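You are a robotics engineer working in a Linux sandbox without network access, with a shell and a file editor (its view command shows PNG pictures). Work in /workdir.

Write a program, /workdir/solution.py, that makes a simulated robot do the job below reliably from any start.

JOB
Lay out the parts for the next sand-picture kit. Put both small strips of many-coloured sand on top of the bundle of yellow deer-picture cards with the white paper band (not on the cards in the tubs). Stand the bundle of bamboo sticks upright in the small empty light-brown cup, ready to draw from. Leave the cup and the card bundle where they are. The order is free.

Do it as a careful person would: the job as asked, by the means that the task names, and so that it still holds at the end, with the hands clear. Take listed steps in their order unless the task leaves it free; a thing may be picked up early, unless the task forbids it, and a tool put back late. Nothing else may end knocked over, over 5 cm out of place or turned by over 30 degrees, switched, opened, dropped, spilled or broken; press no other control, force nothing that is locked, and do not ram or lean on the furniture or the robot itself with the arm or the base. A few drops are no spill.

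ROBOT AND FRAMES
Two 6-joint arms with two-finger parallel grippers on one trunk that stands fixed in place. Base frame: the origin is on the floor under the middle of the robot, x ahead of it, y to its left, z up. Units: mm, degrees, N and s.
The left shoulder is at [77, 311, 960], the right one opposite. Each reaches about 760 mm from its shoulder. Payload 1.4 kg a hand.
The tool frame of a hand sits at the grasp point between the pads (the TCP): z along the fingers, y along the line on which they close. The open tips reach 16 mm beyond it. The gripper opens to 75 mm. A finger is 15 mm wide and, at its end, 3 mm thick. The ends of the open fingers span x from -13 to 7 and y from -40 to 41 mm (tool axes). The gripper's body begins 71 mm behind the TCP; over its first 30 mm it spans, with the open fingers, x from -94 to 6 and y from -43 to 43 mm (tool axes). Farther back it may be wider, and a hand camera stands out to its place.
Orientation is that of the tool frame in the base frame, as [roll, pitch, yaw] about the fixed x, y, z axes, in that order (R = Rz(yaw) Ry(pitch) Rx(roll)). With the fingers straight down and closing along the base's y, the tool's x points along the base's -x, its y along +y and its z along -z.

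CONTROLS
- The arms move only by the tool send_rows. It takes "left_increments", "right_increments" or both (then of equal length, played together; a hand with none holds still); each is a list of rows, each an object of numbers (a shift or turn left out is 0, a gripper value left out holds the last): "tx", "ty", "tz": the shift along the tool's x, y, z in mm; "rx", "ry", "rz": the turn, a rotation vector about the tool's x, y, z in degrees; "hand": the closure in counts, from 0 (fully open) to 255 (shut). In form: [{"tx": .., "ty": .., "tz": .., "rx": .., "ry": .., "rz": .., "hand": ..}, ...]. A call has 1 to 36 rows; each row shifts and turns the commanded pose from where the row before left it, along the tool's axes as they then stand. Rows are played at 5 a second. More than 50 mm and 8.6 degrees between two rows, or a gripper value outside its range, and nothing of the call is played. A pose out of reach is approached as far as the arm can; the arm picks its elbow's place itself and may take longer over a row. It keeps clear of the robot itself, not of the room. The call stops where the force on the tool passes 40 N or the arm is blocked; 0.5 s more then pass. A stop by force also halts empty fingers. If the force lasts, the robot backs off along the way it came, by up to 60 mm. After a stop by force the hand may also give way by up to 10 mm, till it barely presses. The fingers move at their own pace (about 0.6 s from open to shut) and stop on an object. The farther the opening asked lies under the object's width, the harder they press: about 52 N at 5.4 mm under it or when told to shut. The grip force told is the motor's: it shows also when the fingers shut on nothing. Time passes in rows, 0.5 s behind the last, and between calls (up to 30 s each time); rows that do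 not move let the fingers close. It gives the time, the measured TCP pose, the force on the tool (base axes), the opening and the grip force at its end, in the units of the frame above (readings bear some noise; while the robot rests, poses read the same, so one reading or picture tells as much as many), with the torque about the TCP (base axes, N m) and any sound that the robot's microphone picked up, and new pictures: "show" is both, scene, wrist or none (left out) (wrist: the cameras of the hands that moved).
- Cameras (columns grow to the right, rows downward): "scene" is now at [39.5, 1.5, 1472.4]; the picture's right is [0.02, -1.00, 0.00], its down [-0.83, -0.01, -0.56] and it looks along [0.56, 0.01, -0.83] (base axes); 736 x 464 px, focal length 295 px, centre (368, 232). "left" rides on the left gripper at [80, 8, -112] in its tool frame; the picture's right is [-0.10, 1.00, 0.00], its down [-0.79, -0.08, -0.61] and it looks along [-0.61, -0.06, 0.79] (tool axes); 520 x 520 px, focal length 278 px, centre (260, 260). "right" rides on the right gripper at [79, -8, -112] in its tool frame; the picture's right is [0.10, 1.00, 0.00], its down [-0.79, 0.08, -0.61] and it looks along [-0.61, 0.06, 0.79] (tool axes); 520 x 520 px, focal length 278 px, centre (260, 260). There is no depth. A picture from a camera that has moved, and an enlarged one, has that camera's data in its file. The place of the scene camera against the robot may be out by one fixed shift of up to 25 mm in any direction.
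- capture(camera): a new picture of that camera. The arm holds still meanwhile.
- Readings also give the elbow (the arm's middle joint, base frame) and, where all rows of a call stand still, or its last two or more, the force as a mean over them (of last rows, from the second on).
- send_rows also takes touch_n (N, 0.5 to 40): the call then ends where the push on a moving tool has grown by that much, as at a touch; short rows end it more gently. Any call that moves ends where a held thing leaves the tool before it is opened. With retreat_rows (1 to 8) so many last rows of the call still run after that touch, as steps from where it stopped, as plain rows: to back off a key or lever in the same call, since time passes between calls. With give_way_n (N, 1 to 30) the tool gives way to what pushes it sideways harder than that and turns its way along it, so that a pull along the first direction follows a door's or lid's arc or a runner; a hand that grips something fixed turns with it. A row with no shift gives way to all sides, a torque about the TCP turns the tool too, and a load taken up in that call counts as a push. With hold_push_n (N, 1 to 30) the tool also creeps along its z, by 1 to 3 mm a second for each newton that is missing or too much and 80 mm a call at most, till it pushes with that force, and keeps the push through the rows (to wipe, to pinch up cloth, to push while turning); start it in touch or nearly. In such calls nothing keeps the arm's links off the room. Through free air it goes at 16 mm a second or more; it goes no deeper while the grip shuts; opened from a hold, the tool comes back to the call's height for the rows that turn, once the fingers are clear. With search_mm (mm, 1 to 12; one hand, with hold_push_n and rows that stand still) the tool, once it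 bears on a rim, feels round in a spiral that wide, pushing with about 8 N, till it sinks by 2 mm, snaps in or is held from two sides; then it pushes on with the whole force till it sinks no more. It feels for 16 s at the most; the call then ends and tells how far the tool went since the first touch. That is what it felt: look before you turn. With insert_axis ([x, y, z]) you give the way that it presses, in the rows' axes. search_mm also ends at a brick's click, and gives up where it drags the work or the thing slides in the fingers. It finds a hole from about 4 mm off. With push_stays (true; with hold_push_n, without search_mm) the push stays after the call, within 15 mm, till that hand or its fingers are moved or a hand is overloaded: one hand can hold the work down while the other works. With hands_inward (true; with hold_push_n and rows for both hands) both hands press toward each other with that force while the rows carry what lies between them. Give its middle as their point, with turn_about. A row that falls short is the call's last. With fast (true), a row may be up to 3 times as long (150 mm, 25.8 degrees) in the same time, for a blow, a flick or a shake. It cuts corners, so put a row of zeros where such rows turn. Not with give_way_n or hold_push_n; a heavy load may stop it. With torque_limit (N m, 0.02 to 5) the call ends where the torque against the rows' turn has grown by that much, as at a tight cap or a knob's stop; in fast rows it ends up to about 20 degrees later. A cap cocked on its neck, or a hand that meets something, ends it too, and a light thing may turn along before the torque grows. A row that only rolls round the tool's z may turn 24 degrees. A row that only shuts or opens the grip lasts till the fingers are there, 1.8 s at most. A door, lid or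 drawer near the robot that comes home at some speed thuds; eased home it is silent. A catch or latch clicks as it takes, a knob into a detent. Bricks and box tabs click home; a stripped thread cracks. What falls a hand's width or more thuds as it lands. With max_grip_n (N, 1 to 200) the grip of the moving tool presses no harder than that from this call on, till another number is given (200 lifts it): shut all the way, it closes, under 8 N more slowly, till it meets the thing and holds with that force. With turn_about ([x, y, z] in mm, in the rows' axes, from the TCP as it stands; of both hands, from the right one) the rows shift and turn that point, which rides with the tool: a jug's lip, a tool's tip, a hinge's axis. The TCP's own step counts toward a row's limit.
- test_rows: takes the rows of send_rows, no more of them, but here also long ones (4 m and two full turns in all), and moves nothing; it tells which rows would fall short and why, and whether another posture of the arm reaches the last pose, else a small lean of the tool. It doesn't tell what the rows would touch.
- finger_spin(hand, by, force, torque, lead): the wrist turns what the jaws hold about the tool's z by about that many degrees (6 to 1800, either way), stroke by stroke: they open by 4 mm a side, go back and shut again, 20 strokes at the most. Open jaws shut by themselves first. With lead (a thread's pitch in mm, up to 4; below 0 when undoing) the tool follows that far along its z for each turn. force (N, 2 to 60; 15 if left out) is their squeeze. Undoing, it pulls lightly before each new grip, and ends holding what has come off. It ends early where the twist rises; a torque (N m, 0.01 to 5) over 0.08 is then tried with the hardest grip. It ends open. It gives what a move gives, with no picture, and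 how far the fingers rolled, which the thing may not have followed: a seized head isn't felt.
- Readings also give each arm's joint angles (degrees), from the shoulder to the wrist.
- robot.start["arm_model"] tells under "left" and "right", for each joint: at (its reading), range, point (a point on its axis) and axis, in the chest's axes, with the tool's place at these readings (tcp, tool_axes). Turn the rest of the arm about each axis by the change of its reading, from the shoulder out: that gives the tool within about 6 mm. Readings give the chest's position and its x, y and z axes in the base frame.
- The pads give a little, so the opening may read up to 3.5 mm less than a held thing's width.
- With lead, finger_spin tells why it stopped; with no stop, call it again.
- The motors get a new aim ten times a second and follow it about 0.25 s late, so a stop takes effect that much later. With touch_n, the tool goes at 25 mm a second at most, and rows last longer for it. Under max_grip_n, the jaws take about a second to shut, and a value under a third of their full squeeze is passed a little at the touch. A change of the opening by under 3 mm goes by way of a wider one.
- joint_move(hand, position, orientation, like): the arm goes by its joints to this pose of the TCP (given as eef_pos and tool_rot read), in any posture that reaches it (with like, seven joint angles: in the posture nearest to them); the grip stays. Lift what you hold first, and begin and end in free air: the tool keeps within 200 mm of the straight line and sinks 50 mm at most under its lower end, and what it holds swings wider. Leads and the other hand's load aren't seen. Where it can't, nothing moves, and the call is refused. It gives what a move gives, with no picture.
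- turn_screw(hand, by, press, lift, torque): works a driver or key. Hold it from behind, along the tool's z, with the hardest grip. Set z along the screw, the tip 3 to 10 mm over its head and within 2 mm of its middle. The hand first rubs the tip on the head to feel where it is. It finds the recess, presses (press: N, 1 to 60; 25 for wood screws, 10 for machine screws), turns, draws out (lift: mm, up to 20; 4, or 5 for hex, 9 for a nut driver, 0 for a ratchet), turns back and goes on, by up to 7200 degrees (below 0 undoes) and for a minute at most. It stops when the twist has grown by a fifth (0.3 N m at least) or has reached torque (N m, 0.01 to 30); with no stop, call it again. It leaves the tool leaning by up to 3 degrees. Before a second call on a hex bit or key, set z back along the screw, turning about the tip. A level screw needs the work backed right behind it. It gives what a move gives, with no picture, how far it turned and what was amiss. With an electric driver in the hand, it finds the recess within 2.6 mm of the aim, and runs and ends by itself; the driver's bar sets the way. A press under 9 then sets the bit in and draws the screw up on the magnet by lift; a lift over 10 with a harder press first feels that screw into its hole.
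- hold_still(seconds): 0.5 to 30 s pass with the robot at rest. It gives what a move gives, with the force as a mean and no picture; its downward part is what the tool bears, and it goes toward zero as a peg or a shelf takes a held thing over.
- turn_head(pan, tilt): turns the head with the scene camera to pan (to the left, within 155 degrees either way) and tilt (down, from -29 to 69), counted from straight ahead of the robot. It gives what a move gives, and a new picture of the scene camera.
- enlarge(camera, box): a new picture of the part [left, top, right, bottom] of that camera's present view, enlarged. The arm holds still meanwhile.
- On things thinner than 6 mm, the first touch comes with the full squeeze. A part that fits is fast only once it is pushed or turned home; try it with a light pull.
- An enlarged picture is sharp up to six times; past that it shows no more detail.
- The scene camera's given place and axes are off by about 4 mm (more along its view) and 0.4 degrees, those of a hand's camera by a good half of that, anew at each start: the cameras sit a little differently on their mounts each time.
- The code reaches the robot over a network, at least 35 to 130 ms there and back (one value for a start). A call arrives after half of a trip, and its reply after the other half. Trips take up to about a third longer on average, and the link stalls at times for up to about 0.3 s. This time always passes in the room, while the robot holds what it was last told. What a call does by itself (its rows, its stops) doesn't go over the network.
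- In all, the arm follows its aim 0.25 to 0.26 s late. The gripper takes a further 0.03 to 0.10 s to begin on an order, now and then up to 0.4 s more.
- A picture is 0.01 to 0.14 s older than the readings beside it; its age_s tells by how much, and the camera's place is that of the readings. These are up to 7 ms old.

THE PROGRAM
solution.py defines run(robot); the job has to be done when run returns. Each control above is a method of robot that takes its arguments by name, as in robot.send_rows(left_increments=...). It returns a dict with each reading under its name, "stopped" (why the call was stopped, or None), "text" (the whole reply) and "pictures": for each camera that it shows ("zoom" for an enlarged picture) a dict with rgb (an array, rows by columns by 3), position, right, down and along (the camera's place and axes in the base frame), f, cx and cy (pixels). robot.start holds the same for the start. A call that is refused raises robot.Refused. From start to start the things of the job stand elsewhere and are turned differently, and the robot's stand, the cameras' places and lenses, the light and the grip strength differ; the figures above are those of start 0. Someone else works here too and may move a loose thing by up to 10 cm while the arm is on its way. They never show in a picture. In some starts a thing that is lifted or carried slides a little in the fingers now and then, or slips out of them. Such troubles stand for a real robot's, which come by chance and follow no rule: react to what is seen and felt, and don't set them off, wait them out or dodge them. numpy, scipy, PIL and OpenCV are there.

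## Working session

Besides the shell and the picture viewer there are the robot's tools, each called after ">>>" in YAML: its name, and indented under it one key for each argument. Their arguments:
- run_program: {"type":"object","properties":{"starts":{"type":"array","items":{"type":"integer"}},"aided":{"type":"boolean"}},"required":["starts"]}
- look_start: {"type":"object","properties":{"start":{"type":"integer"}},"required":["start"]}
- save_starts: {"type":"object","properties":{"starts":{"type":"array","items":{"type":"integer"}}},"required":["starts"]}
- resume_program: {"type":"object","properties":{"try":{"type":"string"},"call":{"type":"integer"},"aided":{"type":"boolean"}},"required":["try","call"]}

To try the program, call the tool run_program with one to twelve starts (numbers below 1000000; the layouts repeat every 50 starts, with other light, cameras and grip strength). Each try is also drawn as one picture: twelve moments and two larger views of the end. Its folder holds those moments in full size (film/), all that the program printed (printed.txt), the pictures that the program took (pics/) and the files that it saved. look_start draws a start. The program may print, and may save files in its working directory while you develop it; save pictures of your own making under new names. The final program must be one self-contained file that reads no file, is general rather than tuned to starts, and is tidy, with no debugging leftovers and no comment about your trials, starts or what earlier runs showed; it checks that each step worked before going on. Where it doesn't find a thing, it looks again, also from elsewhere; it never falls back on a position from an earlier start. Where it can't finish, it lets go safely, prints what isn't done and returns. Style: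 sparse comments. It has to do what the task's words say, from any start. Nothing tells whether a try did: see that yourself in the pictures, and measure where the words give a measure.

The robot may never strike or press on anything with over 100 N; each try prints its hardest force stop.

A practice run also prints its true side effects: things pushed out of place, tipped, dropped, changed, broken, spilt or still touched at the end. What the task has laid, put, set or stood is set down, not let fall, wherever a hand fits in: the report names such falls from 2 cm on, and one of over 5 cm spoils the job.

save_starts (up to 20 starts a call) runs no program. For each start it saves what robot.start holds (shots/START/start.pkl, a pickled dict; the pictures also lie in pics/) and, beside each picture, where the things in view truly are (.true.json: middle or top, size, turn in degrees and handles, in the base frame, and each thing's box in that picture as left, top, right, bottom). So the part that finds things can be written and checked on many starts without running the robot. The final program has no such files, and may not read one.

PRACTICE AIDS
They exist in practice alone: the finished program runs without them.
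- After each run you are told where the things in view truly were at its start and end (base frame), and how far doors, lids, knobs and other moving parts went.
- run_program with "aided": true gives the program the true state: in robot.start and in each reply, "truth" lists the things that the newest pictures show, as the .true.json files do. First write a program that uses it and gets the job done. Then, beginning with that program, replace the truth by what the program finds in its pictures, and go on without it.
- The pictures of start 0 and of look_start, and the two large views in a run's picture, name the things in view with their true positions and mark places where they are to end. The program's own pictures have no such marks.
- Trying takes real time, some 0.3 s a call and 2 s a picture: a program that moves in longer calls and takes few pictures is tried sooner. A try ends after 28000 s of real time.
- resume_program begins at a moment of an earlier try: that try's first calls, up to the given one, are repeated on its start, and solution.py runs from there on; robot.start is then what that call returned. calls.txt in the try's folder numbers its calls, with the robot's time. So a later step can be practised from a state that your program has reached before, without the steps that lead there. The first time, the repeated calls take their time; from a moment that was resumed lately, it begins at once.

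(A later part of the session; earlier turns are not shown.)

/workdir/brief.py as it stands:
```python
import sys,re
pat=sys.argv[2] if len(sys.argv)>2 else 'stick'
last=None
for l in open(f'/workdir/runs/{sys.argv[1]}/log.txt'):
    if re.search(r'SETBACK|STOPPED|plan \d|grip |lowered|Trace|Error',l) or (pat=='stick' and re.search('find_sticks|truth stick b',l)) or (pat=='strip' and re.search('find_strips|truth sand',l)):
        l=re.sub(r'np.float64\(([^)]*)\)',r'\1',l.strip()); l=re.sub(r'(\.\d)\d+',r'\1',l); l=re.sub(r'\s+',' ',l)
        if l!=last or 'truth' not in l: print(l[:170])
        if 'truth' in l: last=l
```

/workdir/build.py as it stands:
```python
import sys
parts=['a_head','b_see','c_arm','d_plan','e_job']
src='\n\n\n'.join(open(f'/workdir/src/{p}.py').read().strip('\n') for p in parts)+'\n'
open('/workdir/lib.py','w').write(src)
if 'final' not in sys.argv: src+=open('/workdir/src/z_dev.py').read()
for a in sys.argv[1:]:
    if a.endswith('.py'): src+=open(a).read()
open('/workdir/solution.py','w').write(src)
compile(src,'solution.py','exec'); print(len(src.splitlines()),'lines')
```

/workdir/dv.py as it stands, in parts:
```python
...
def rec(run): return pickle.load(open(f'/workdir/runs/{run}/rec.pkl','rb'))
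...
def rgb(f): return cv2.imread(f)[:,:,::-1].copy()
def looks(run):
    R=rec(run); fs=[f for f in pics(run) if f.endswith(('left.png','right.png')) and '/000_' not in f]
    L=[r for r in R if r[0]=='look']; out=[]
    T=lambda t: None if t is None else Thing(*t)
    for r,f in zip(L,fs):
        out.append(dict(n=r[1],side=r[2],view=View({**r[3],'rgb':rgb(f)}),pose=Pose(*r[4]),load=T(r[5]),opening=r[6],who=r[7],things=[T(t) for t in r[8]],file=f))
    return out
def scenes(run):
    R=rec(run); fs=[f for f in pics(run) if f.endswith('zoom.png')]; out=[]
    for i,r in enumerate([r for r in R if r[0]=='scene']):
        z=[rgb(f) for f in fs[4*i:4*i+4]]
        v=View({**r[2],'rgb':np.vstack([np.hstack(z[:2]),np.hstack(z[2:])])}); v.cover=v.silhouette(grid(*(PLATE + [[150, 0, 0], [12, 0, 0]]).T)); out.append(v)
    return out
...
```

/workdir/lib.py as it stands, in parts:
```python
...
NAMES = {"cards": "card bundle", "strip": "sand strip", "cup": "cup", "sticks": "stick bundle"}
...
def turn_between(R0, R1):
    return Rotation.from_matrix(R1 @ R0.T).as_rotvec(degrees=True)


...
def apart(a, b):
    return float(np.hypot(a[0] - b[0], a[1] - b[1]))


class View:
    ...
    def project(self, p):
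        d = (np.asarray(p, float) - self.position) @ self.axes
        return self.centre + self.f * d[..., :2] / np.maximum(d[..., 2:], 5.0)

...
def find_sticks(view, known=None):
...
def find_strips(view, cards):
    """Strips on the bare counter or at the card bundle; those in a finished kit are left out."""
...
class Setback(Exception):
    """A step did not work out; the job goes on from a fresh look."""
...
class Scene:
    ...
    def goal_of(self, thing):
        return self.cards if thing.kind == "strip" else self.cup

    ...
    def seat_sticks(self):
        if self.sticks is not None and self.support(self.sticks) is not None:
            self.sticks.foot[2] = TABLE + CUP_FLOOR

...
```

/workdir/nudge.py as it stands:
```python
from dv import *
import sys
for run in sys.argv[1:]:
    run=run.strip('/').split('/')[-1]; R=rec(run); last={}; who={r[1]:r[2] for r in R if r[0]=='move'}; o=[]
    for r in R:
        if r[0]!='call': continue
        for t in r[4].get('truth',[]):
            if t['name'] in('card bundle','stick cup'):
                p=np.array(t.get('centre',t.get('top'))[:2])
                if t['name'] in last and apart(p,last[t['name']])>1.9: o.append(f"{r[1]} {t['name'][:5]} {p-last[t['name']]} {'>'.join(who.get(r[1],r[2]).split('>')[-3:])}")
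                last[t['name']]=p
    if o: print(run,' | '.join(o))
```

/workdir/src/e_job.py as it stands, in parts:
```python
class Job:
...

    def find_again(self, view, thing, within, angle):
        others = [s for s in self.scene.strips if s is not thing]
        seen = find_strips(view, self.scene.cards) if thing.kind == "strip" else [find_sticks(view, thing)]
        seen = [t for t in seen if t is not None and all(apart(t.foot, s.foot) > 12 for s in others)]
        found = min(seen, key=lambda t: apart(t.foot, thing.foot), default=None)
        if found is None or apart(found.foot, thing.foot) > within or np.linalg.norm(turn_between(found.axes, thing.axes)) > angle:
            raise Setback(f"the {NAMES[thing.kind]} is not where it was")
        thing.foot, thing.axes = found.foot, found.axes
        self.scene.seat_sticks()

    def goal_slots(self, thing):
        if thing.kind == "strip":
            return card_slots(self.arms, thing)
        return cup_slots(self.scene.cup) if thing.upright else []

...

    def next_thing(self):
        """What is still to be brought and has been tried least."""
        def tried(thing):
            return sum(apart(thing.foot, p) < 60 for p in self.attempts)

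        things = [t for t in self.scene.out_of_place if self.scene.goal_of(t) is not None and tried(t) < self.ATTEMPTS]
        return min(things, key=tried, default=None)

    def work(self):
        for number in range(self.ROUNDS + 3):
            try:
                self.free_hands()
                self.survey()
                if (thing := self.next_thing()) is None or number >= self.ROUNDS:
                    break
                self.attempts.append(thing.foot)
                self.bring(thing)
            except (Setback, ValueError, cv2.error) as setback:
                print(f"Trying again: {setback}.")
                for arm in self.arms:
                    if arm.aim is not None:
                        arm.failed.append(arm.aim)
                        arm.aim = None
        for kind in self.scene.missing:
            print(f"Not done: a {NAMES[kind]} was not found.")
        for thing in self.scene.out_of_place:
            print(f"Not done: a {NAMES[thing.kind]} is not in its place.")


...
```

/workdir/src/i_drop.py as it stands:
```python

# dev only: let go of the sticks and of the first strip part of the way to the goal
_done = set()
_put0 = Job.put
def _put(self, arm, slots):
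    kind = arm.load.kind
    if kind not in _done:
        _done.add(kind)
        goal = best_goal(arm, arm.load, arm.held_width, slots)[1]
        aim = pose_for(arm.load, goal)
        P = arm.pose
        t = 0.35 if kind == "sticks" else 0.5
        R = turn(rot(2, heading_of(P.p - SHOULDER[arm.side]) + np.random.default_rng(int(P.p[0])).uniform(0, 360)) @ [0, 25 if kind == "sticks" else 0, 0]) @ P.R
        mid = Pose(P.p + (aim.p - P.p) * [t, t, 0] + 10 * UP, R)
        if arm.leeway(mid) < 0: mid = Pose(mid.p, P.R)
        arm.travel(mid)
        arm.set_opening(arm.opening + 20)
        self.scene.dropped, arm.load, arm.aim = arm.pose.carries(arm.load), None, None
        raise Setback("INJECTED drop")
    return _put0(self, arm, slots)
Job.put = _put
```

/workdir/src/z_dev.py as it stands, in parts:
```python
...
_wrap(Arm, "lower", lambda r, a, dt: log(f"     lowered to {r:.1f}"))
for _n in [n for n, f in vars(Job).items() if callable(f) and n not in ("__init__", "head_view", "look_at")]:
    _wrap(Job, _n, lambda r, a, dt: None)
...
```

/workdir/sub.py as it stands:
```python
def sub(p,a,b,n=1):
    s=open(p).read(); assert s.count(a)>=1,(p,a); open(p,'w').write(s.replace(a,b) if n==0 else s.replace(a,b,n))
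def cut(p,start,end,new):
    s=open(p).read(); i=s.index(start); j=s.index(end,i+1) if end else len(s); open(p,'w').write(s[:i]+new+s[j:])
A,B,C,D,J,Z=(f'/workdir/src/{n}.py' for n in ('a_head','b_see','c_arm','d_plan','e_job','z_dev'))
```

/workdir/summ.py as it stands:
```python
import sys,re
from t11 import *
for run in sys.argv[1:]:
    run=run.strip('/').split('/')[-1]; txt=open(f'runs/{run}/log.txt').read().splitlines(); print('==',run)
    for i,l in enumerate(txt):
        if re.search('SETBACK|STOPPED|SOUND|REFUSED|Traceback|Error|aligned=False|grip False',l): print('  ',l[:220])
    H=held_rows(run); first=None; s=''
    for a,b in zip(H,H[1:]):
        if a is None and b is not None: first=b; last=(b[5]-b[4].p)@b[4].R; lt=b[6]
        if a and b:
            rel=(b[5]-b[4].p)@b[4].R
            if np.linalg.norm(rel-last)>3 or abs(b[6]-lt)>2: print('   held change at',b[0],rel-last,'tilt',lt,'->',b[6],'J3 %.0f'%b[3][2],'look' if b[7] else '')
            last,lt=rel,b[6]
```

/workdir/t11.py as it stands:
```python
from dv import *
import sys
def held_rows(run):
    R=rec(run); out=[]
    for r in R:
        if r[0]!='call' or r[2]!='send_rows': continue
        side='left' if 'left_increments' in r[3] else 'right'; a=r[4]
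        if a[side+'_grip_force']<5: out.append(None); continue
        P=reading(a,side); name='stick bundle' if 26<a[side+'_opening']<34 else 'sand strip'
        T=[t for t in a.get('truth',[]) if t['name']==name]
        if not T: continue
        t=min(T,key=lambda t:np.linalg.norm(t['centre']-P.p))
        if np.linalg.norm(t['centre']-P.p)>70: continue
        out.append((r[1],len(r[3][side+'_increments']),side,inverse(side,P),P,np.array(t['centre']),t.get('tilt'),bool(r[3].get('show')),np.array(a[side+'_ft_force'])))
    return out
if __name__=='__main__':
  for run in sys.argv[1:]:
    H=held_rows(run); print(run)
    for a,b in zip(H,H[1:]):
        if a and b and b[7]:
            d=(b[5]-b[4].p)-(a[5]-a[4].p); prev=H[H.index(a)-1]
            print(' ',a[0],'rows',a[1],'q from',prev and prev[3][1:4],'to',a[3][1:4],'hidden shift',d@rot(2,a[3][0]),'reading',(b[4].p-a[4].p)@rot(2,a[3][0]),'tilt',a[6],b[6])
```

>>> run_program:
  starts: [24,2,11,14,18]
  aided: true

```text
start 24: the program ran to its end; ended at 422 s after 219 calls; force stops 0; side effects: none; picture: runs/023_start24/film.png
truly, at the start (base frame, mm): sand strip middle [338.0, 190.0, 763.0], turned -90.0 degrees; card bundle middle [274.0, 69.0, 770.0], turned 13.0 degrees; sand strip middle [462.0, 111.0, 763.0], turned -22.0 degrees; stick bundle middle [215.0, -228.0, 792.0], turned -136.0 degrees; stick cup top [327.0, -148.0, 764.0], turned -149.0 degrees; stick cup middle [327.0, -148.0, 784.0], turned -149.0 degrees
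truly, at the end (base frame, mm): sand strip middle [298.0, 137.0, 782.0], turned -75.0 degrees; card bundle middle [274.0, 69.0, 770.0], turned 13.0 degrees; sand strip middle [247.0, 64.0, 783.0], turned -77.0 degrees; stick bundle middle [326.0, -148.0, 796.0], turned 30.0 degrees; stick cup top [327.0, -148.0, 764.0], turned -149.0 degrees; marker pen middle [333.0, -650.0, 769.0], turned -78.0 degrees
truly, parts that move: top stock drawer slides from 0 (shut) to 475 (open) mm: 0 at the start, 0 to 0 on the way, 0 at the end; second stock drawer slides from 0 (shut) to 475 (open) mm: 0 at the start, 0 to 0 on the way, 0 at the end
Trying again: INJECTED drop.
Trying again: INJECTED drop.
Trying again: the sand strip is not where it was.
Trying again: the sand strip is not where it was.
Trying again: the sand strip is not where it was.
Trying again: the sand strip is not where it was.
Trying again: the sand strip is not where it was.
Trying again: the sand strip is not where it was.
Not done: a sand strip is not in its place.

start 2: the program ran to its end; ended at 281 s after 171 calls; force stops 0; side effects: none; picture: runs/023_start2/film.png
truly, at the start (base frame, mm): sand strip middle [467.0, 140.0, 763.0], turned 112.0 degrees; card bundle middle [443.0, -87.0, 770.0], turned 12.0 degrees; sand strip middle [568.0, -22.0, 763.0], turned 55.0 degrees; stick bundle middle [389.0, -360.0, 792.0], turned 161.0 degrees; stick cup top [347.0, -202.0, 764.0], turned -162.0 degrees; stick cup middle [347.0, -202.0, 784.0], turned -162.0 degrees; green mat middle [548.0, 436.0, 761.0]; small usb plug middle [396.0, 727.0, 763.0], turned -30.0 degrees
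truly, at the end (base frame, mm): sand strip middle [458.0, -87.0, 783.0], turned 99.0 degrees; card bundle middle [444.0, -91.0, 770.0], turned 9.0 degrees; sand strip middle [419.0, -109.0, 783.0], turned 100.0 degrees; stick bundle middle [346.0, -200.0, 796.0], turned 123.0 degrees; stick cup top [347.0, -202.0, 764.0], turned -162.0 degrees
Trying again: INJECTED drop.
Trying again: INJECTED drop.

start 11: the program ran to its end; ended at 280 s after 167 calls; force stops 0; side effects: none; picture: runs/023_start11/film.png
truly, at the start (base frame, mm): sand strip middle [431.0, 290.0, 763.0], turned -90.0 degrees; card bundle middle [376.0, 141.0, 770.0], turned 65.0 degrees; sand strip middle [461.0, 140.0, 763.0], turned -90.0 degrees; stick bundle middle [385.0, -267.0, 792.0], turned -51.0 degrees; stick cup top [476.0, -9.0, 764.0], turned -96.0 degrees; stick cup middle [476.0, -9.0, 784.0], turned -96.0 degrees
truly, at the end (base frame, mm): sand strip middle [374.0, 122.0, 783.0], turned -26.0 degrees; card bundle middle [381.0, 142.0, 770.0], turned 63.0 degrees; sand strip middle [394.0, 169.0, 783.0], turned -27.0 degrees; stick bundle middle [475.0, -11.0, 796.0], turned -121.0 degrees; stick cup top [476.0, -9.0, 764.0], turned -96.0 degrees
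truly, parts that move: top stock drawer slides from 0 (shut) to 475 (open) mm: 0 at the start, 0 to 0 on the way, 0 at the end; second stock drawer slides from 0 (shut) to 475 (open) mm: 0 at the start, 0 to 0 on the way, 0 at the end; third stock drawer slides from 0 (shut) to 475 (open) mm: 0 at the start, 0 to 0 on the way, 0 at the end
Trying again: INJECTED drop.
Trying again: INJECTED drop.

start 14: the program ran to its end; ended at 340 s after 198 calls; force stops 0; side effects: none; picture: runs/023_start14/film.png
truly, at the start (base frame, mm): sand strip middle [641.0, 153.0, 763.0], turned 154.0 degrees; card bundle middle [389.0, -31.0, 770.0], turned -116.0 degrees; sand strip middle [647.0, 61.0, 763.0], turned -74.0 degrees; stick bundle middle [423.0, -409.0, 792.0], turned 71.0 degrees; stick cup top [459.0, -266.0, 764.0], turned 160.0 degrees; stick cup middle [459.0, -266.0, 784.0], turned 160.0 degrees; green mat middle [598.0, 436.0, 761.0]; top stock drawer middle [490.0, -170.0, 614.0], slid to 0.0 (shut 0.0, open 475.0); small usb plug middle [446.0, 727.0, 763.0], turned -30.0 degrees
truly, at the end (base frame, mm): sand strip middle [379.0, -42.0, 783.0], turned 154.0 degrees; card bundle middle [389.0, -31.0, 770.0], turned -116.0 degrees; sand strip middle [403.0, -6.0, 783.0], turned -28.0 degrees; stick bundle middle [457.0, -264.0, 796.0], turned 58.0 degrees; stick cup top [459.0, -266.0, 764.0], turned 160.0 degrees
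truly, parts that move: top stock drawer slides from 0 (shut) to 475 (open) mm: 0 at the start, 0 to 0 on the way, 0 at the end; second stock drawer slides from 0 (shut) to 475 (open) mm: 0 at the start, 0 to 0 on the way, 0 at the end; third stock drawer slides from 0 (shut) to 475 (open) mm: 0 at the start, 0 to 0 on the way, 0 at the end
Trying again: INJECTED drop.
Trying again: INJECTED drop.

start 18: the program ran to its end; ended at 314 s after 184 calls; force stops 0; side effects: none; picture: runs/023_start18/film.png
truly, at the start (base frame, mm): sand strip middle [504.0, 37.0, 763.0], turned 5.0 degrees; card bundle middle [390.0, 90.0, 770.0], turned 107.0 degrees; sand strip middle [548.0, -107.0, 763.0], turned 18.0 degrees; stick bundle middle [392.0, -257.0, 792.0], turned 45.0 degrees; stick cup top [419.0, -157.0, 764.0], turned -76.0 degrees; stick cup middle [419.0, -157.0, 784.0], turned -76.0 degrees
truly, at the end (base frame, mm): sand strip middle [379.0, 117.0, 783.0], turned 17.0 degrees; card bundle middle [390.0, 90.0, 770.0], turned 107.0 degrees; sand strip middle [387.0, 75.0, 783.0], turned 17.0 degrees; stick bundle middle [416.0, -155.0, 796.0], turned -180.0 degrees; stick cup top [419.0, -157.0, 764.0], turned -76.0 degrees
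Trying again: INJECTED drop.
Trying again: INJECTED drop.
Trying again: the stick bundle slipped out of the fingers.
```

```bash
cd /workdir; python3 brief.py 023_start24 strip | awk '/INJECTED/{n++} n>=2{print}' | head -24; python3 summ.py runs/023_start18 | cut -c1-200; python3 brief.py 023_start18 | awk '/INJECTED/{n++} n>=1{print}' | head -60;  python3 nudge.py runs/023*
```

```text
!! SETBACK in bring INJECTED drop
truth sand strip [298.0, 137.0, 782.0] -75.0 90
truth sand strip [462.0, 111.0, 763.0] -22.0 0
find_strips ['strip [477.6 98.1 760. ] h-20 z[ 0. 0. 100.] sc1.0 seen1.0', 'strip [317.1 127.8 760. ] h-74 z[ 0. 0. 100.] sc1.0 seen1.0']
plan 850 slots ('right', Grasp(cost=0.1, width=23.0, spare=20, turn=180, lean=8, ahead=0, height=0.5, skew=0)) 0.2s
truth sand strip [298.0, 137.0, 782.0] -75.0 90
truth sand strip [462.0, 111.0, 763.0] -22.0 0
find_strips ['strip [477.3 97.6 760. ] h-20 z[ 0. 0. 100.] sc0.9 seen1.0']
!! SETBACK in find_again the sand strip is not where it was
truth sand strip [298.0, 137.0, 782.0] -75.0 90
truth sand strip [462.0, 111.0, 763.0] -22.0 0
find_strips ['strip [477.6 98.2 760. ] h-20 z[ 0. 0. 100.] sc1.0 seen1.0', 'strip [317.1 127.8 760. ] h-74 z[ 0. 0. 100.] sc1.0 seen1.0']
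plan 850 slots ('left', Grasp(cost=0.0, width=23.0, spare=20, turn=0, lean=0, ahead=0, height=0.5, skew=0)) 0.1s
truth sand strip [298.0, 137.0, 782.0] -75.0 90
truth sand strip [462.0, 111.0, 763.0] -22.0 0
find_strips ['strip [477.8 98.3 760. ] h-20 z[ 0. 0. 100.] sc1.0 seen1.0']
plan 850 slots ('left', Grasp(cost=0.0, width=23.0, spare=20, turn=0, lean=0, ahead=0, height=0.5, skew=0)) 0.1s
truth sand strip [298.0, 137.0, 782.0] -75.0 90
truth sand strip [462.0, 111.0, 763.0] -22.0 0
find_strips ['strip [477.6 98.3 760. ] h-20 z[ 0. 0. 100.] sc1.0 seen1.0']
lowered to 1.1
grip True o21.6
truth sand strip [298.0, 137.0, 782.0] -75.0 90
truth sand strip [247.0, 64.0, 813.0] -76.0 3
== 023_start18
     !! SETBACK in bring INJECTED drop
     !! SETBACK in bring INJECTED drop
   117 STOPPED stopped in row 7 (right hand): the held thing left the tool; the commanded pose is now the measured one
     !! SETBACK in move the stick bundle slipped out of the fingers
   held change at 20 [ 1.2 -6.5  6.9] tilt 1 -> 25 J3 118 
   held change at 90 [1.6 1.2 2.6] tilt 0 -> 1 J3 62 
   held change at 91 [ -8.4 -15.    2.4] tilt 1 -> 2 J3 67 
   held change at 95 [-2. 42.  5.] tilt 1 -> 0 J3 70 
   held change at 137 [11.7  4.5 -5.7] tilt 88 -> 0 J3 73 
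   held change at 167 [-3.3  4.7 -2.1] tilt 2 -> 2 J3 82 
!! SETBACK in bring INJECTED drop
truth stick bundle [395.0, -225.0, 775.0] 61.0 88
find_sticks sticks [ 428.7 -228.5 773. ] h151 z[-87.8 47.8 3.5] sc0.8 seen1.0 0.3s
plan 850 slots ('left', Grasp(cost=0.4, width=23.0, spare=20, turn=0, lean=15, ahead=0, height=0.5, skew=0)) 0.1s
plan 850 slots ('left', Grasp(cost=0.4, width=23.0, spare=20, turn=0, lean=15, ahead=0, height=0.5, skew=0)) 0.1s
lowered to -0.9
grip True o21.4
!! SETBACK in bring INJECTED drop
find_sticks sticks [ 428.7 -228.5 773. ] h151 z[-87.8 47.8 3.5] sc0.8 seen1.0 0.5s
plan 850 slots ('left', Grasp(cost=0.0, width=23.0, spare=20, turn=0, lean=0, ahead=0, height=0.5, skew=0)) 0.1s
plan 850 slots ('left', Grasp(cost=0.0, width=23.0, spare=20, turn=0, lean=0, ahead=0, height=0.5, skew=0)) 0.1s
lowered to 0.5
grip True o21.2
lowered to 0.1
find_sticks sticks [ 428.7 -228.5 773. ] h151 z[-87.8 47.8 3.5] sc0.8 seen1.0 0.3s
plan 304 slots ('right', Grasp(cost=0.4, width=23.0, spare=20, turn=0, lean=15, ahead=0, height=0.5, skew=0)) 0.0s
plan 304 slots ('right', Grasp(cost=0.4, width=23.0, spare=20, turn=0, lean=15, ahead=0, height=0.5, skew=0)) 0.0s
lowered to 2.3
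grip True o21.6
lowered to 1.9
find_sticks sticks [ 428.7 -228.5 773. ] h151 z[-87.8 47.7 3.5] sc0.8 seen1.0 0.4s
plan 0 slots None 0.0s
plan 365 slots ('right', Grasp(cost=0.0, width=30.0, spare=26, turn=180, lean=48, ahead=-42.2, height=-10.5, skew=0.0)) 2.8s
find_sticks sticks [ 427.9 -228.5 773. ] h151 z[-87.2 48.8 3.5] sc0.9 seen1.0 0.1s
plan 0 slots None 0.0s
plan 365 slots ('right', Grasp(cost=0.0, width=30.0, spare=26, turn=180, lean=48, ahead=-42.2, height=-10.5, skew=0.0)) 2.8s
lowered to 0.4
grip True o27.2
117 STOPPED stopped in row 7 (right hand): the held thing left the tool; the commanded pose is now the measured one
!! SETBACK in move the stick bundle slipped out of the fingers
truth stick bundle [391.0, -225.0, 775.0] 64.0 88
find_sticks sticks [ 426.1 -227. 773. ] h154 z[-89.9 43.7 3.5] sc0.8 seen1.0 0.3s
plan 0 slots None 0.0s
plan 365 slots ('right', Grasp(cost=0.0, width=30.0, spare=26, turn=180, lean=46, ahead=-42.4, height=-10.5, skew=0.0)) 2.5s
find_sticks sticks [ 424.9 -226.4 773. ] h155 z[-90.3 42.9 3.5] sc0.9 seen1.0 0.1s
plan 0 slots None 0.0s
plan 365 slots ('right', Grasp(cost=0.0, width=30.0, spare=26, turn=180, lean=46, ahead=-42.4, height=-10.5, skew=0.0)) 2.1s
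lowered to 0.8
grip True o27.1
truth stick bundle [446.0, -87.0, 838.0] -165.0 0
lowered to 1.1
truth stick bundle [444.0, -86.0, 792.0] -164.0 0
find_sticks sticks [449.9 -74.2 760. ] h0 z[ 0. 0. 100.] sc0.9 seen1.0 0.3s
plan 24 slots ('right', Grasp(cost=0.0, width=30.0, spare=36, turn=30, lean=0, ahead=0, height=49, skew=0.0)) 1.0s
find_sticks sticks [450.6 -75. 760. ] h0 z[ 0. 0. 100.] sc0.8 seen1.0 0.1s
plan 24 slots ('right', Grasp(cost=0.0, width=30.0, spare=36, turn=30, lean=0, ahead=0, height=49, skew=0.0)) 1.0s
find_sticks sticks [450.2 -74.6 760. ] h0 z[ 0. 0. 100.] sc0.9 seen1.0 0.2s
lowered to 0.8
grip True o28.8
truth stick bundle [419.0, -155.0, 867.0] -179.0 2
lowered to 0.3
truth stick bundle [416.0, -155.0, 796.0] -180.0 0
find_sticks sticks [ 426.4 -143.7 760. ] h0 z[ 0. 0. 100.] sc0.8 seen1.0 0.3s
023_start11 150 card  [5. 1.] send_rows
023_start2 63 card  [ 1. -3.] send_rows
```

```bash
cd /workdir; grep -v "truth" runs/023_start18/log.txt | awk '/^10[89] /{f=1} f{print} /^12[0-9] /{exit}' | cut -c1-170; python3 - <<'E'
from dv import *
R=rec('023_start18')
for r in R:
    if r[0]=='call' and 113<=r[1]<=118: print(r[1],r[2],len(r[3].get('right_increments',[])),r[4]['right_eef_pos'],r[4]['right_opening'],r[4]['right_grip_force'],[(t['centre'],t['tilt']) for t in r[4]['truth'] if t['name']=='stick bundle'])
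L=looks('023_start24'); S=scenes('023_start24')
l=[x for x in L if x['who'].endswith('look_at')][-1]; v=l['view']; p=np.array([317,127,775.])
c=v.project(p).astype(int); a=cv2.resize(v.rgb[c[1]-80:c[1]+80,c[0]-80:c[0]+80],None,fx=4,fy=4,interpolation=2)
v=S[-1]; c=v.project(p).astype(int); b=cv2.resize(v.rgb[c[1]-80:c[1]+80,c[0]-80:c[0]+80],None,fx=4,fy=4,interpolation=2)
cv2.imwrite('v/m.png',np.hstack([a,b])[:,:,::-1])
E
```

```text
108 t191 r bring>take>travel                        via2 p[ 382.3 -203.5  827.2] err[-0.8 -0.  -2. ] tip52.4 F[-0.2 -1.2  2.9] o74.4
109 look#11 o74.4 aligned=True off[-0.4  0.8 -0.1  5.1  1.6 -0.4 25.2 18.4  0.4] p[ 382.8 -203.4  826.6] shift[-1.3 -3.1 -1.3] n6 0.3s
111 t196 r bring>take>settle>line                   via0 p[ 382.5 -203.   805.9] err[-0.6  0.5  0.7] tip31.1 F[0.1 0.4 2.3] o55.9
112 t197 r bring>take>lower>line                    via0 p[ 382.5 -203.8  795.9] err[-0.6 -0.4 -0. ] tip21.1 F[-0.2  0.2  3.6] o55.9
113 t198 r bring>take>lower>line                    via0 p[ 382.4 -203.1  786.2] err[-0.7  0.3  0.3] tip11.4 F[ 1.5 -0.8  2.5] o55.9
114 t199 r bring>take>lower>line                    via0 p[ 383.  -203.8  777.6] err[-0.1 -0.3  0.4] tip2.8 F[-1.4 -0.7  3.3] o55.9
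     lowered to 0.4
    grip True o27.2
117 STOPPED stopped in row 7 (right hand): the held thing left the tool; the commanded pose is now the measured one
  !! SETBACK in move the stick bundle slipped out of the fingers
119 t211 r survey>park>travel                       via0 p[  61.4 -476.8 1036.5] err[-0.   0.6  1.3] tip260.1 F[ 2.1  0.3 -4.3] o0.1
     find_cards cards [395.4 103.7 760. ] h106 z[  0.   0. 100.] sc0.99 seen1.02 0.5s
     find_cup cup [ 424.6 -144.5  760. ] h0 z[  0.   0. 100.] sc0.98 seen1.05 0.3s
     find_sticks sticks [ 426.1 -227.   773. ] h154 z[-89.9  43.7   3.5] sc0.87 seen1.07 0.3s
     find_strips ['strip [393.4  86.8 780. ] h18 z[  0.   0. 100.] sc1.00 seen1.00', 'strip [385.1 130.5 780. ] h16 z[  0.   0. 100.] sc1.00 seen1.00']
     plan 0 slots None 0.0s
     plan 365 slots ('right', Grasp(cost=0.0, width=30.0, spare=26, turn=180, lean=46, ahead=-42.4, height=-10.5, skew=0.0)) 2.5s
125 t221 r bring>look_at>travel                     via0 p[ 381.7 -201.9  925. ] err[0.6 3.3 1. ] tip149.0 F[ 0.8 -1.2 -0.2] o74.8
113 send_rows 3 [372.8, -204.5, 796.1] 55.9 0.0 [([395.0, -225.0, 775.0], 88)]
114 send_rows 1 [373.5, -205.2, 787.6] 55.9 0.0 [([395.0, -225.0, 775.0], 88)]
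115 send_rows 1 [372.9, -207.2, 787.4] 27.2 16.1 [([394.0, -226.0, 774.0], 88)]
116 send_rows 1 [372.8, -206.7, 787.4] 27.2 16.7 [([394.0, -226.0, 774.0], 88)]
117 send_rows 7 [374.8, -204.9, 827.4] 7.8 0.0 [([391.0, -225.0, 775.0], 88)]
118 joint_move 0 [374.8, -205.1, 827.5] 0.1 0.1 [([391.0, -225.0, 775.0], 88)]
```

View /workdir/v/m.png

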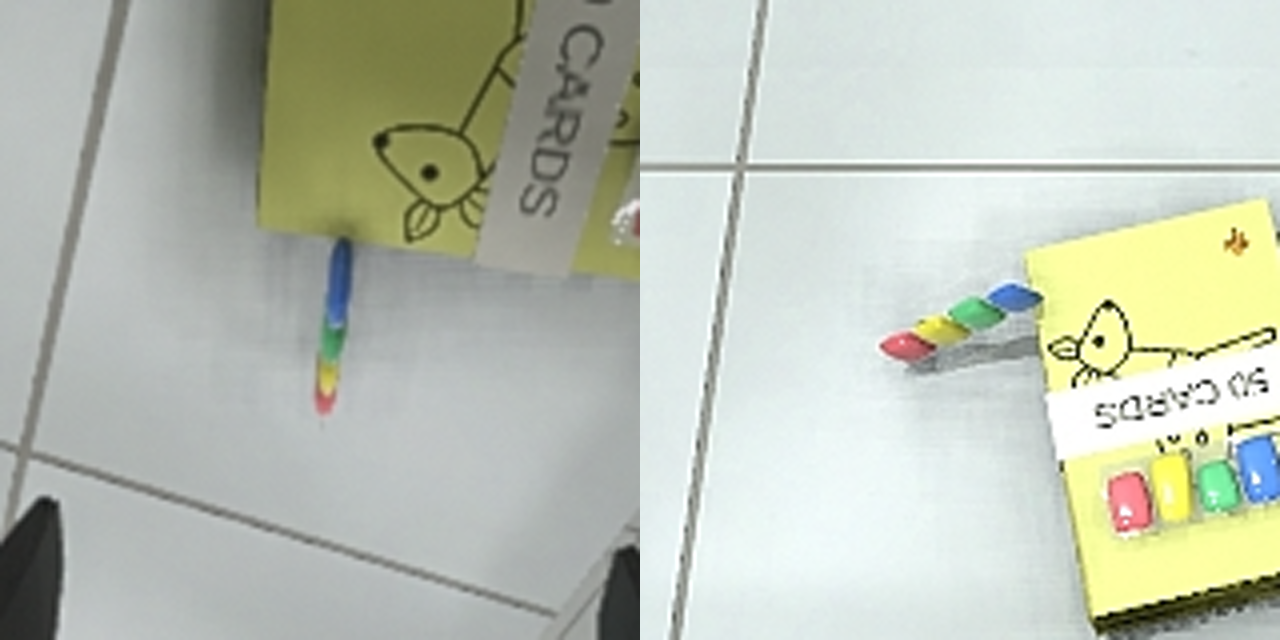

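```bash
cd /workdir; python3 - <<'E'
from sub import *
cut(J,"    def find_again(","    def goal_slots(",'''    def find_again(self, view, thing, within, angle):
        """Update the thing from a hand view; if only the head has seen it time after time, go by that."""
        others = [s for s in self.scene.strips if s is not thing]
        seen = find_strips(view, self.scene.cards) if thing.kind == "strip" else [find_sticks(view, thing)]
        seen = [t for t in seen if t is not None and all(apart(t.foot, s.foot) > 12 for s in others)]
        found = min(seen, key=lambda t: apart(t.foot, thing.foot), default=None)
        if found and apart(found.foot, thing.foot) < within and np.linalg.norm(turn_between(found.axes, thing.axes)) <= angle:
            thing.foot, thing.axes = found.foot, found.axes
            self.scene.seat_sticks()
        elif self.tries(thing, 15) < 3:
            raise Setback(f"the {NAMES[thing.kind]} is not where it was")

''')
cut(J,"    def next_thing(","    def work(",'''    def tries(self, thing, within=60):
        return sum(apart(thing.foot, p) < within for p in self.attempts)

    def next_thing(self):
        """What is still to be brought and has been tried least."""
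        things = [t for t in self.scene.out_of_place if self.scene.goal_of(t) is not None]
        return min((t for t in things if self.tries(t) < self.ATTEMPTS), key=self.tries, default=None)

''')
sub(Z,'''not in ("__init__", "head_view", "look_at")''','''not in ("__init__", "head_view", "look_at", "tries")''')
E
python3 build.py src/i_drop.py
```

```text
1568 lines
```

>>> run_program:
  starts: [24]
  aided: true

```text
start 24: the program ran to its end; ended at 392 s after 200 calls; force stops 0; side effects: stick bundle on the floor; picture: runs/024_start24/film.png
truly, at the start (base frame, mm): sand strip middle [338.0, 190.0, 763.0], turned -90.0 degrees; card bundle middle [274.0, 69.0, 770.0], turned 13.0 degrees; sand strip middle [462.0, 111.0, 763.0], turned -22.0 degrees; stick bundle middle [215.0, -228.0, 792.0], turned -136.0 degrees; stick cup top [327.0, -148.0, 764.0], turned -149.0 degrees; stick cup middle [327.0, -148.0, 784.0], turned -149.0 degrees
truly, at the end (base frame, mm): sand strip middle [248.0, 62.0, 783.0], turned -76.0 degrees; card bundle middle [274.0, 69.0, 770.0], turned 13.0 degrees; sand strip middle [293.0, 77.0, 783.0], turned -77.0 degrees; stick cup top [327.0, -148.0, 764.0], turned -149.0 degrees; marker pen middle [333.0, -650.0, 769.0], turned -78.0 degrees
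truly, parts that move: top stock drawer slides from 0 (shut) to 475 (open) mm: 0 at the start, 0 to 0 on the way, 0 at the end; second stock drawer slides from 0 (shut) to 475 (open) mm: 0 at the start, 0 to 0 on the way, 0 at the end
Trying again: INJECTED drop.
Trying again: INJECTED drop.
Trying again: the stick bundle slipped out of the fingers.
Trying again: the stick bundle slipped out of the fingers.
Not done: a stick bundle was not found.
```

```bash
cd /workdir; python3 build.py; grep -c INJECTED solution.py
```

```text
1547 lines
0
```

>>> run_program:
  starts: [100,101,102,103,104,105,106,107,108,109,110,111]

```text
start 100: the program ran to its end; ended at 153 s after 102 calls; force stops 0; side effects: none; picture: runs/025_start100/film.png
truly, at the start (base frame, mm): sand strip middle [635.0, 292.0, 763.0], turned -120.0 degrees; card bundle middle [438.0, 96.0, 770.0], turned -102.0 degrees; sand strip middle [612.0, 49.0, 763.0], turned -66.0 degrees; stick bundle middle [409.0, -224.0, 792.0], turned 177.0 degrees; stick cup top [535.0, -171.0, 764.0], turned -93.0 degrees; stick cup middle [535.0, -171.0, 784.0], turned -93.0 degrees
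truly, at the end (base frame, mm): sand strip middle [429.0, 77.0, 783.0], turned 168.0 degrees; card bundle middle [438.0, 96.0, 770.0], turned -102.0 degrees; sand strip middle [442.0, 122.0, 783.0], turned -12.0 degrees; stick bundle middle [532.0, -171.0, 796.0], turned 178.0 degrees; stick cup top [535.0, -171.0, 764.0], turned -93.0 degrees
truly, parts that move: top stock drawer slides from 0 (shut) to 475 (open) mm: 0 at the start, 0 to 0 on the way, 0 at the end; second stock drawer slides from 0 (shut) to 475 (open) mm: 0 at the start, 0 to 0 on the way, 0 at the end

start 101: the program ran to its end; ended at 180 s after 93 calls; force stops 0; side effects: none; picture: runs/025_start101/film.png
truly, at the start (base frame, mm): sand strip middle [291.0, 474.0, 763.0], turned 8.0 degrees; card bundle middle [201.0, 279.0, 770.0], turned 17.0 degrees; sand strip middle [343.0, 374.0, 763.0], turned 36.0 degrees; stick bundle middle [363.0, 35.0, 792.0], turned 89.0 degrees; stick cup top [442.0, 162.0, 764.0], turned 27.0 degrees; stick cup middle [442.0, 162.0, 784.0], turned 27.0 degrees; green mat middle [114.0, 731.0, 761.0]; clear bag middle [541.0, 755.0, 830.0]; clear bag middle [572.0, 747.0, 829.0]; clear bag middle [572.0, 747.0, 829.0]; pack of clear bags middle [533.0, 778.0, 826.0], turned -42.0 degrees; top clear bag middle [461.0, 827.0, 837.0]; pack of clear bags middle [533.0, 778.0, 821.0], turned -42.0 degrees; pack of clear bags middle [533.0, 778.0, 816.0], turned -42.0 degrees; pack of clear bags middle [533.0, 778.0, 811.0], turned -42.0 degrees; clear bag middle [498.0, 813.0, 829.0]
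truly, at the end (base frame, mm): sand strip middle [215.0, 280.0, 783.0], turned -73.0 degrees; card bundle middle [201.0, 279.0, 770.0], turned 16.0 degrees; sand strip middle [237.0, 301.0, 783.0], turned -64.0 degrees; stick bundle middle [441.0, 164.0, 796.0], turned 120.0 degrees; stick cup top [442.0, 162.0, 764.0], turned 27.0 degrees; green mat middle [114.0, 731.0, 761.0]
truly, parts that move: top stock drawer slides from 0 (shut) to 475 (open) mm: 0 at the start, 0 to 0 on the way, 0 at the end; second stock drawer slides from 0 (shut) to 475 (open) mm: 0 at the start, 0 to 0 on the way, 0 at the end

start 102: the program ran to its end; ended at 155 s after 96 calls; force stops 0; side effects: none; picture: runs/025_start102/film.png
truly, at the start (base frame, mm): sand strip middle [467.0, 140.0, 763.0], turned 112.0 degrees; card bundle middle [443.0, -87.0, 770.0], turned 12.0 degrees; sand strip middle [568.0, -22.0, 763.0], turned 55.0 degrees; stick bundle middle [389.0, -360.0, 792.0], turned 161.0 degrees; stick cup top [347.0, -202.0, 764.0], turned -162.0 degrees; stick cup middle [347.0, -202.0, 784.0], turned -162.0 degrees; green mat middle [548.0, 436.0, 761.0]; small usb plug middle [396.0, 727.0, 763.0], turned -30.0 degrees
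truly, at the end (base frame, mm): sand strip middle [465.0, -84.0, 783.0], turned 101.0 degrees; card bundle middle [443.0, -87.0, 770.0], turned 12.0 degrees; sand strip middle [417.0, -98.0, 783.0], turned 104.0 degrees; stick bundle middle [346.0, -204.0, 796.0], turned -166.0 degrees; stick cup top [347.0, -202.0, 764.0], turned -162.0 degrees

start 103: the program ran to its end; ended at 166 s after 98 calls; force stops 0; side effects: none; picture: runs/025_start103/film.png
truly, at the start (base frame, mm): sand strip middle [489.0, 190.0, 763.0], turned -90.0 degrees; card bundle middle [419.0, 42.0, 770.0], turned 78.0 degrees; sand strip middle [598.0, 109.0, 763.0], turned 13.0 degrees; stick bundle middle [445.0, -250.0, 792.0], turned 174.0 degrees; stick cup top [485.0, -140.0, 764.0], turned -175.0 degrees; stick cup middle [485.0, -140.0, 784.0], turned -175.0 degrees; small usb plug middle [496.0, 727.0, 763.0], turned -30.0 degrees; green mat middle [648.0, 436.0, 761.0]
truly, at the end (base frame, mm): sand strip middle [421.0, 71.0, 783.0], turned -12.0 degrees; card bundle middle [419.0, 42.0, 770.0], turned 78.0 degrees; sand strip middle [415.0, 26.0, 783.0], turned -12.0 degrees; stick bundle middle [485.0, -139.0, 796.0], turned 179.0 degrees; stick cup top [485.0, -140.0, 764.0], turned -175.0 degrees
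truly, parts that move: top stock drawer slides from 0 (shut) to 475 (open) mm: 0 at the start, 0 to 0 on the way, 0 at the end; second stock drawer slides from 0 (shut) to 475 (open) mm: 0 at the start, 0 to 0 on the way, 0 at the end

start 104: the program ran to its end; ended at 156 s after 94 calls; force stops 0; side effects: none; picture: runs/025_start104/film.png
truly, at the start (base frame, mm): sand strip middle [506.0, 349.0, 763.0], turned 132.0 degrees; card bundle middle [313.0, 40.0, 770.0], turned -132.0 degrees; sand strip middle [628.0, -29.0, 763.0], turned 118.0 degrees; stick bundle middle [458.0, -287.0, 792.0], turned 160.0 degrees; stick cup top [378.0, -144.0, 764.0], turned 97.0 degrees; stick cup middle [378.0, -144.0, 784.0], turned 97.0 degrees; top stock drawer middle [440.0, -70.0, 614.0], slid to 0.0 (shut 0.0, open 475.0)
truly, at the end (base frame, mm): sand strip middle [295.0, 29.0, 783.0], turned 138.0 degrees; card bundle middle [313.0, 40.0, 770.0], turned -132.0 degrees; sand strip middle [326.0, 57.0, 783.0], turned 138.0 degrees; stick bundle middle [376.0, -144.0, 796.0], turned -170.0 degrees; stick cup top [378.0, -144.0, 764.0], turned 97.0 degrees
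truly, parts that move: top stock drawer slides from 0 (shut) to 475 (open) mm: 0 at the start, 0 to 0 on the way, 0 at the end

start 105: the program ran to its end; ended at 223 s after 93 calls; force stops 0; side effects: none; picture: runs/025_start105/film.png
truly, at the start (base frame, mm): sand strip middle [223.0, 544.0, 763.0], turned 25.0 degrees; card bundle middle [161.0, 431.0, 770.0], turned -21.0 degrees; sand strip middle [320.0, 424.0, 763.0], turned 76.0 degrees; stick bundle middle [469.0, -26.0, 792.0], turned 75.0 degrees; stick cup top [260.0, 206.0, 764.0], turned -170.0 degrees; stick cup middle [260.0, 206.0, 784.0], turned -170.0 degrees; top stock drawer middle [467.0, 226.0, 614.0], slid to 0.0 (shut 0.0, open 475.0)
truly, at the end (base frame, mm): sand strip middle [195.0, 420.0, 783.0], turned -96.0 degrees; card bundle middle [161.0, 431.0, 770.0], turned -21.0 degrees; sand strip middle [145.0, 461.0, 783.0], turned 159.0 degrees; stick bundle middle [262.0, 206.0, 796.0], turned 75.0 degrees; stick cup top [260.0, 206.0, 764.0], turned -170.0 degrees; green mat middle [114.0, 731.0, 761.0]
truly, parts that move: top stock drawer slides from 0 (shut) to 475 (open) mm: 0 at the start, 0 to 0 on the way, 0 at the end; second stock drawer slides from 0 (shut) to 475 (open) mm: 0 at the start, 0 to 0 on the way, 0 at the end

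start 106: the program ran to its end; ended at 153 s after 97 calls; force stops 0; side effects: none; picture: runs/025_start106/film.png
truly, at the start (base frame, mm): sand strip middle [534.0, 130.0, 763.0], turned 41.0 degrees; card bundle middle [374.0, 63.0, 770.0], turned -100.0 degrees; sand strip middle [634.0, 51.0, 763.0], turned 21.0 degrees; stick bundle middle [362.0, -209.0, 792.0], turned 149.0 degrees; stick cup top [362.0, -112.0, 764.0], turned 108.0 degrees; stick cup middle [362.0, -112.0, 784.0], turned 108.0 degrees; green mat middle [548.0, 436.0, 761.0]; small usb plug middle [396.0, 727.0, 763.0], turned -30.0 degrees
truly, at the end (base frame, mm): sand strip middle [376.0, 92.0, 783.0], turned -10.0 degrees; card bundle middle [374.0, 63.0, 770.0], turned -100.0 degrees; sand strip middle [372.0, 50.0, 783.0], turned -9.0 degrees; stick bundle middle [362.0, -112.0, 796.0], turned 164.0 degrees; stick cup top [362.0, -112.0, 764.0], turned 108.0 degrees

start 107: the program ran to its end; ended at 161 s after 97 calls; force stops 0; side effects: none; picture: runs/025_start107/film.png
truly, at the start (base frame, mm): sand strip middle [669.0, 97.0, 763.0], turned 150.0 degrees; card bundle middle [410.0, 42.0, 770.0], turned 159.0 degrees; sand strip middle [519.0, -7.0, 763.0], turned -1.0 degrees; stick bundle middle [441.0, -228.0, 792.0], turned 65.0 degrees; stick cup top [499.0, -122.0, 764.0], turned 19.0 degrees; stick cup middle [499.0, -122.0, 784.0], turned 19.0 degrees; top stock drawer middle [490.0, -170.0, 614.0], slid to 0.0 (shut 0.0, open 475.0); green mat middle [598.0, 436.0, 761.0]; small usb plug middle [446.0, 727.0, 763.0], turned -30.0 degrees
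truly, at the end (base frame, mm): sand strip middle [423.0, 42.0, 783.0], turned 69.0 degrees; card bundle middle [410.0, 42.0, 770.0], turned 159.0 degrees; sand strip middle [385.0, 52.0, 783.0], turned 69.0 degrees; stick bundle middle [499.0, -121.0, 796.0], turned 65.0 degrees; stick cup top [499.0, -122.0, 764.0], turned 19.0 degrees
truly, parts that move: top stock drawer slides from 0 (shut) to 475 (open) mm: 0 at the start, 0 to 0 on the way, 0 at the end; second stock drawer slides from 0 (shut) to 475 (open) mm: 0 at the start, 0 to 0 on the way, 0 at the end

start 108: the program ran to its end; ended at 150 s after 96 calls; force stops 0; side effects: none; picture: runs/025_start108/film.png
truly, at the start (base frame, mm): sand strip middle [567.0, 135.0, 763.0], turned -54.0 degrees; card bundle middle [333.0, 93.0, 770.0], turned -113.0 degrees; sand strip middle [481.0, -93.0, 763.0], turned -143.0 degrees; stick bundle middle [331.0, -376.0, 792.0], turned 167.0 degrees; stick cup top [307.0, -156.0, 764.0], turned 11.0 degrees; stick cup middle [307.0, -156.0, 784.0], turned 11.0 degrees; green mat middle [548.0, 436.0, 761.0]; small usb plug middle [396.0, 727.0, 763.0], turned -30.0 degrees
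truly, at the end (base frame, mm): sand strip middle [341.0, 122.0, 783.0], turned -24.0 degrees; card bundle middle [333.0, 93.0, 770.0], turned -113.0 degrees; sand strip middle [323.0, 80.0, 783.0], turned 157.0 degrees; stick bundle middle [306.0, -156.0, 796.0], turned -147.0 degrees; stick cup top [307.0, -156.0, 764.0], turned 11.0 degrees

start 109: the program ran to its end; ended at 150 s after 97 calls; force stops 0; side effects: none; picture: runs/025_start109/film.png
truly, at the start (base frame, mm): sand strip middle [460.0, 211.0, 763.0], turned 177.0 degrees; card bundle middle [277.0, 24.0, 770.0], turned -88.0 degrees; sand strip middle [469.0, -50.0, 763.0], turned 47.0 degrees; stick bundle middle [366.0, -277.0, 792.0], turned -92.0 degrees; stick cup top [339.0, -121.0, 764.0], turned -96.0 degrees; stick cup middle [339.0, -121.0, 784.0], turned -96.0 degrees; green mat middle [548.0, 436.0, 761.0]; small usb plug middle [396.0, 727.0, 763.0], turned -30.0 degrees
truly, at the end (base frame, mm): sand strip middle [274.0, 46.0, 783.0], turned -178.0 degrees; card bundle middle [277.0, 24.0, 770.0], turned -88.0 degrees; sand strip middle [276.0, 3.0, 783.0], turned 2.0 degrees; stick bundle middle [337.0, -121.0, 796.0], turned -62.0 degrees; stick cup top [339.0, -121.0, 764.0], turned -95.0 degrees; marker pen middle [333.0, -650.0, 769.0], turned -78.0 degrees
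truly, parts that move: top stock drawer slides from 0 (shut) to 475 (open) mm: 0 at the start, 0 to 0 on the way, 0 at the end

start 110: the program ran to its end; ended at 156 s after 96 calls; force stops 0; side effects: none; picture: runs/025_start110/film.png
truly, at the start (base frame, mm): sand strip middle [525.0, 253.0, 763.0], turned -102.0 degrees; card bundle middle [392.0, 94.0, 770.0], turned 140.0 degrees; sand strip middle [620.0, -49.0, 763.0], turned 10.0 degrees; stick bundle middle [334.0, -199.0, 792.0], turned -171.0 degrees; stick cup top [346.0, -93.0, 764.0], turned -109.0 degrees; stick cup middle [346.0, -93.0, 784.0], turned -109.0 degrees; green mat middle [548.0, 436.0, 761.0]; small usb plug middle [396.0, 727.0, 763.0], turned -30.0 degrees
truly, at the end (base frame, mm): sand strip middle [373.0, 115.0, 783.0], turned 50.0 degrees; card bundle middle [392.0, 94.0, 770.0], turned 140.0 degrees; sand strip middle [401.0, 86.0, 783.0], turned 51.0 degrees; stick bundle middle [346.0, -91.0, 796.0], turned -156.0 degrees; stick cup top [346.0, -93.0, 764.0], turned -109.0 degrees

start 111: the program ran to its end; ended at 162 s after 94 calls; force stops 0; side effects: none; picture: runs/025_start111/film.png
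truly, at the start (base frame, mm): sand strip middle [431.0, 290.0, 763.0], turned -90.0 degrees; card bundle middle [376.0, 141.0, 770.0], turned 65.0 degrees; sand strip middle [461.0, 140.0, 763.0], turned -90.0 degrees; stick bundle middle [385.0, -267.0, 792.0], turned -51.0 degrees; stick cup top [476.0, -9.0, 764.0], turned -96.0 degrees; stick cup middle [476.0, -9.0, 784.0], turned -96.0 degrees
truly, at the end (base frame, mm): sand strip middle [371.0, 130.0, 783.0], turned -25.0 degrees; card bundle middle [376.0, 141.0, 770.0], turned 65.0 degrees; sand strip middle [389.0, 168.0, 783.0], turned -25.0 degrees; stick bundle middle [476.0, -8.0, 796.0], turned -20.0 degrees; stick cup top [476.0, -9.0, 764.0], turned -96.0 degrees
truly, parts that move: top stock drawer slides from 0 (shut) to 475 (open) mm: 0 at the start, 0 to 0 on the way, 0 at the end; second stock drawer slides from 0 (shut) to 475 (open) mm: 0 at the start, 0 to 0 on the way, 0 at the end
```

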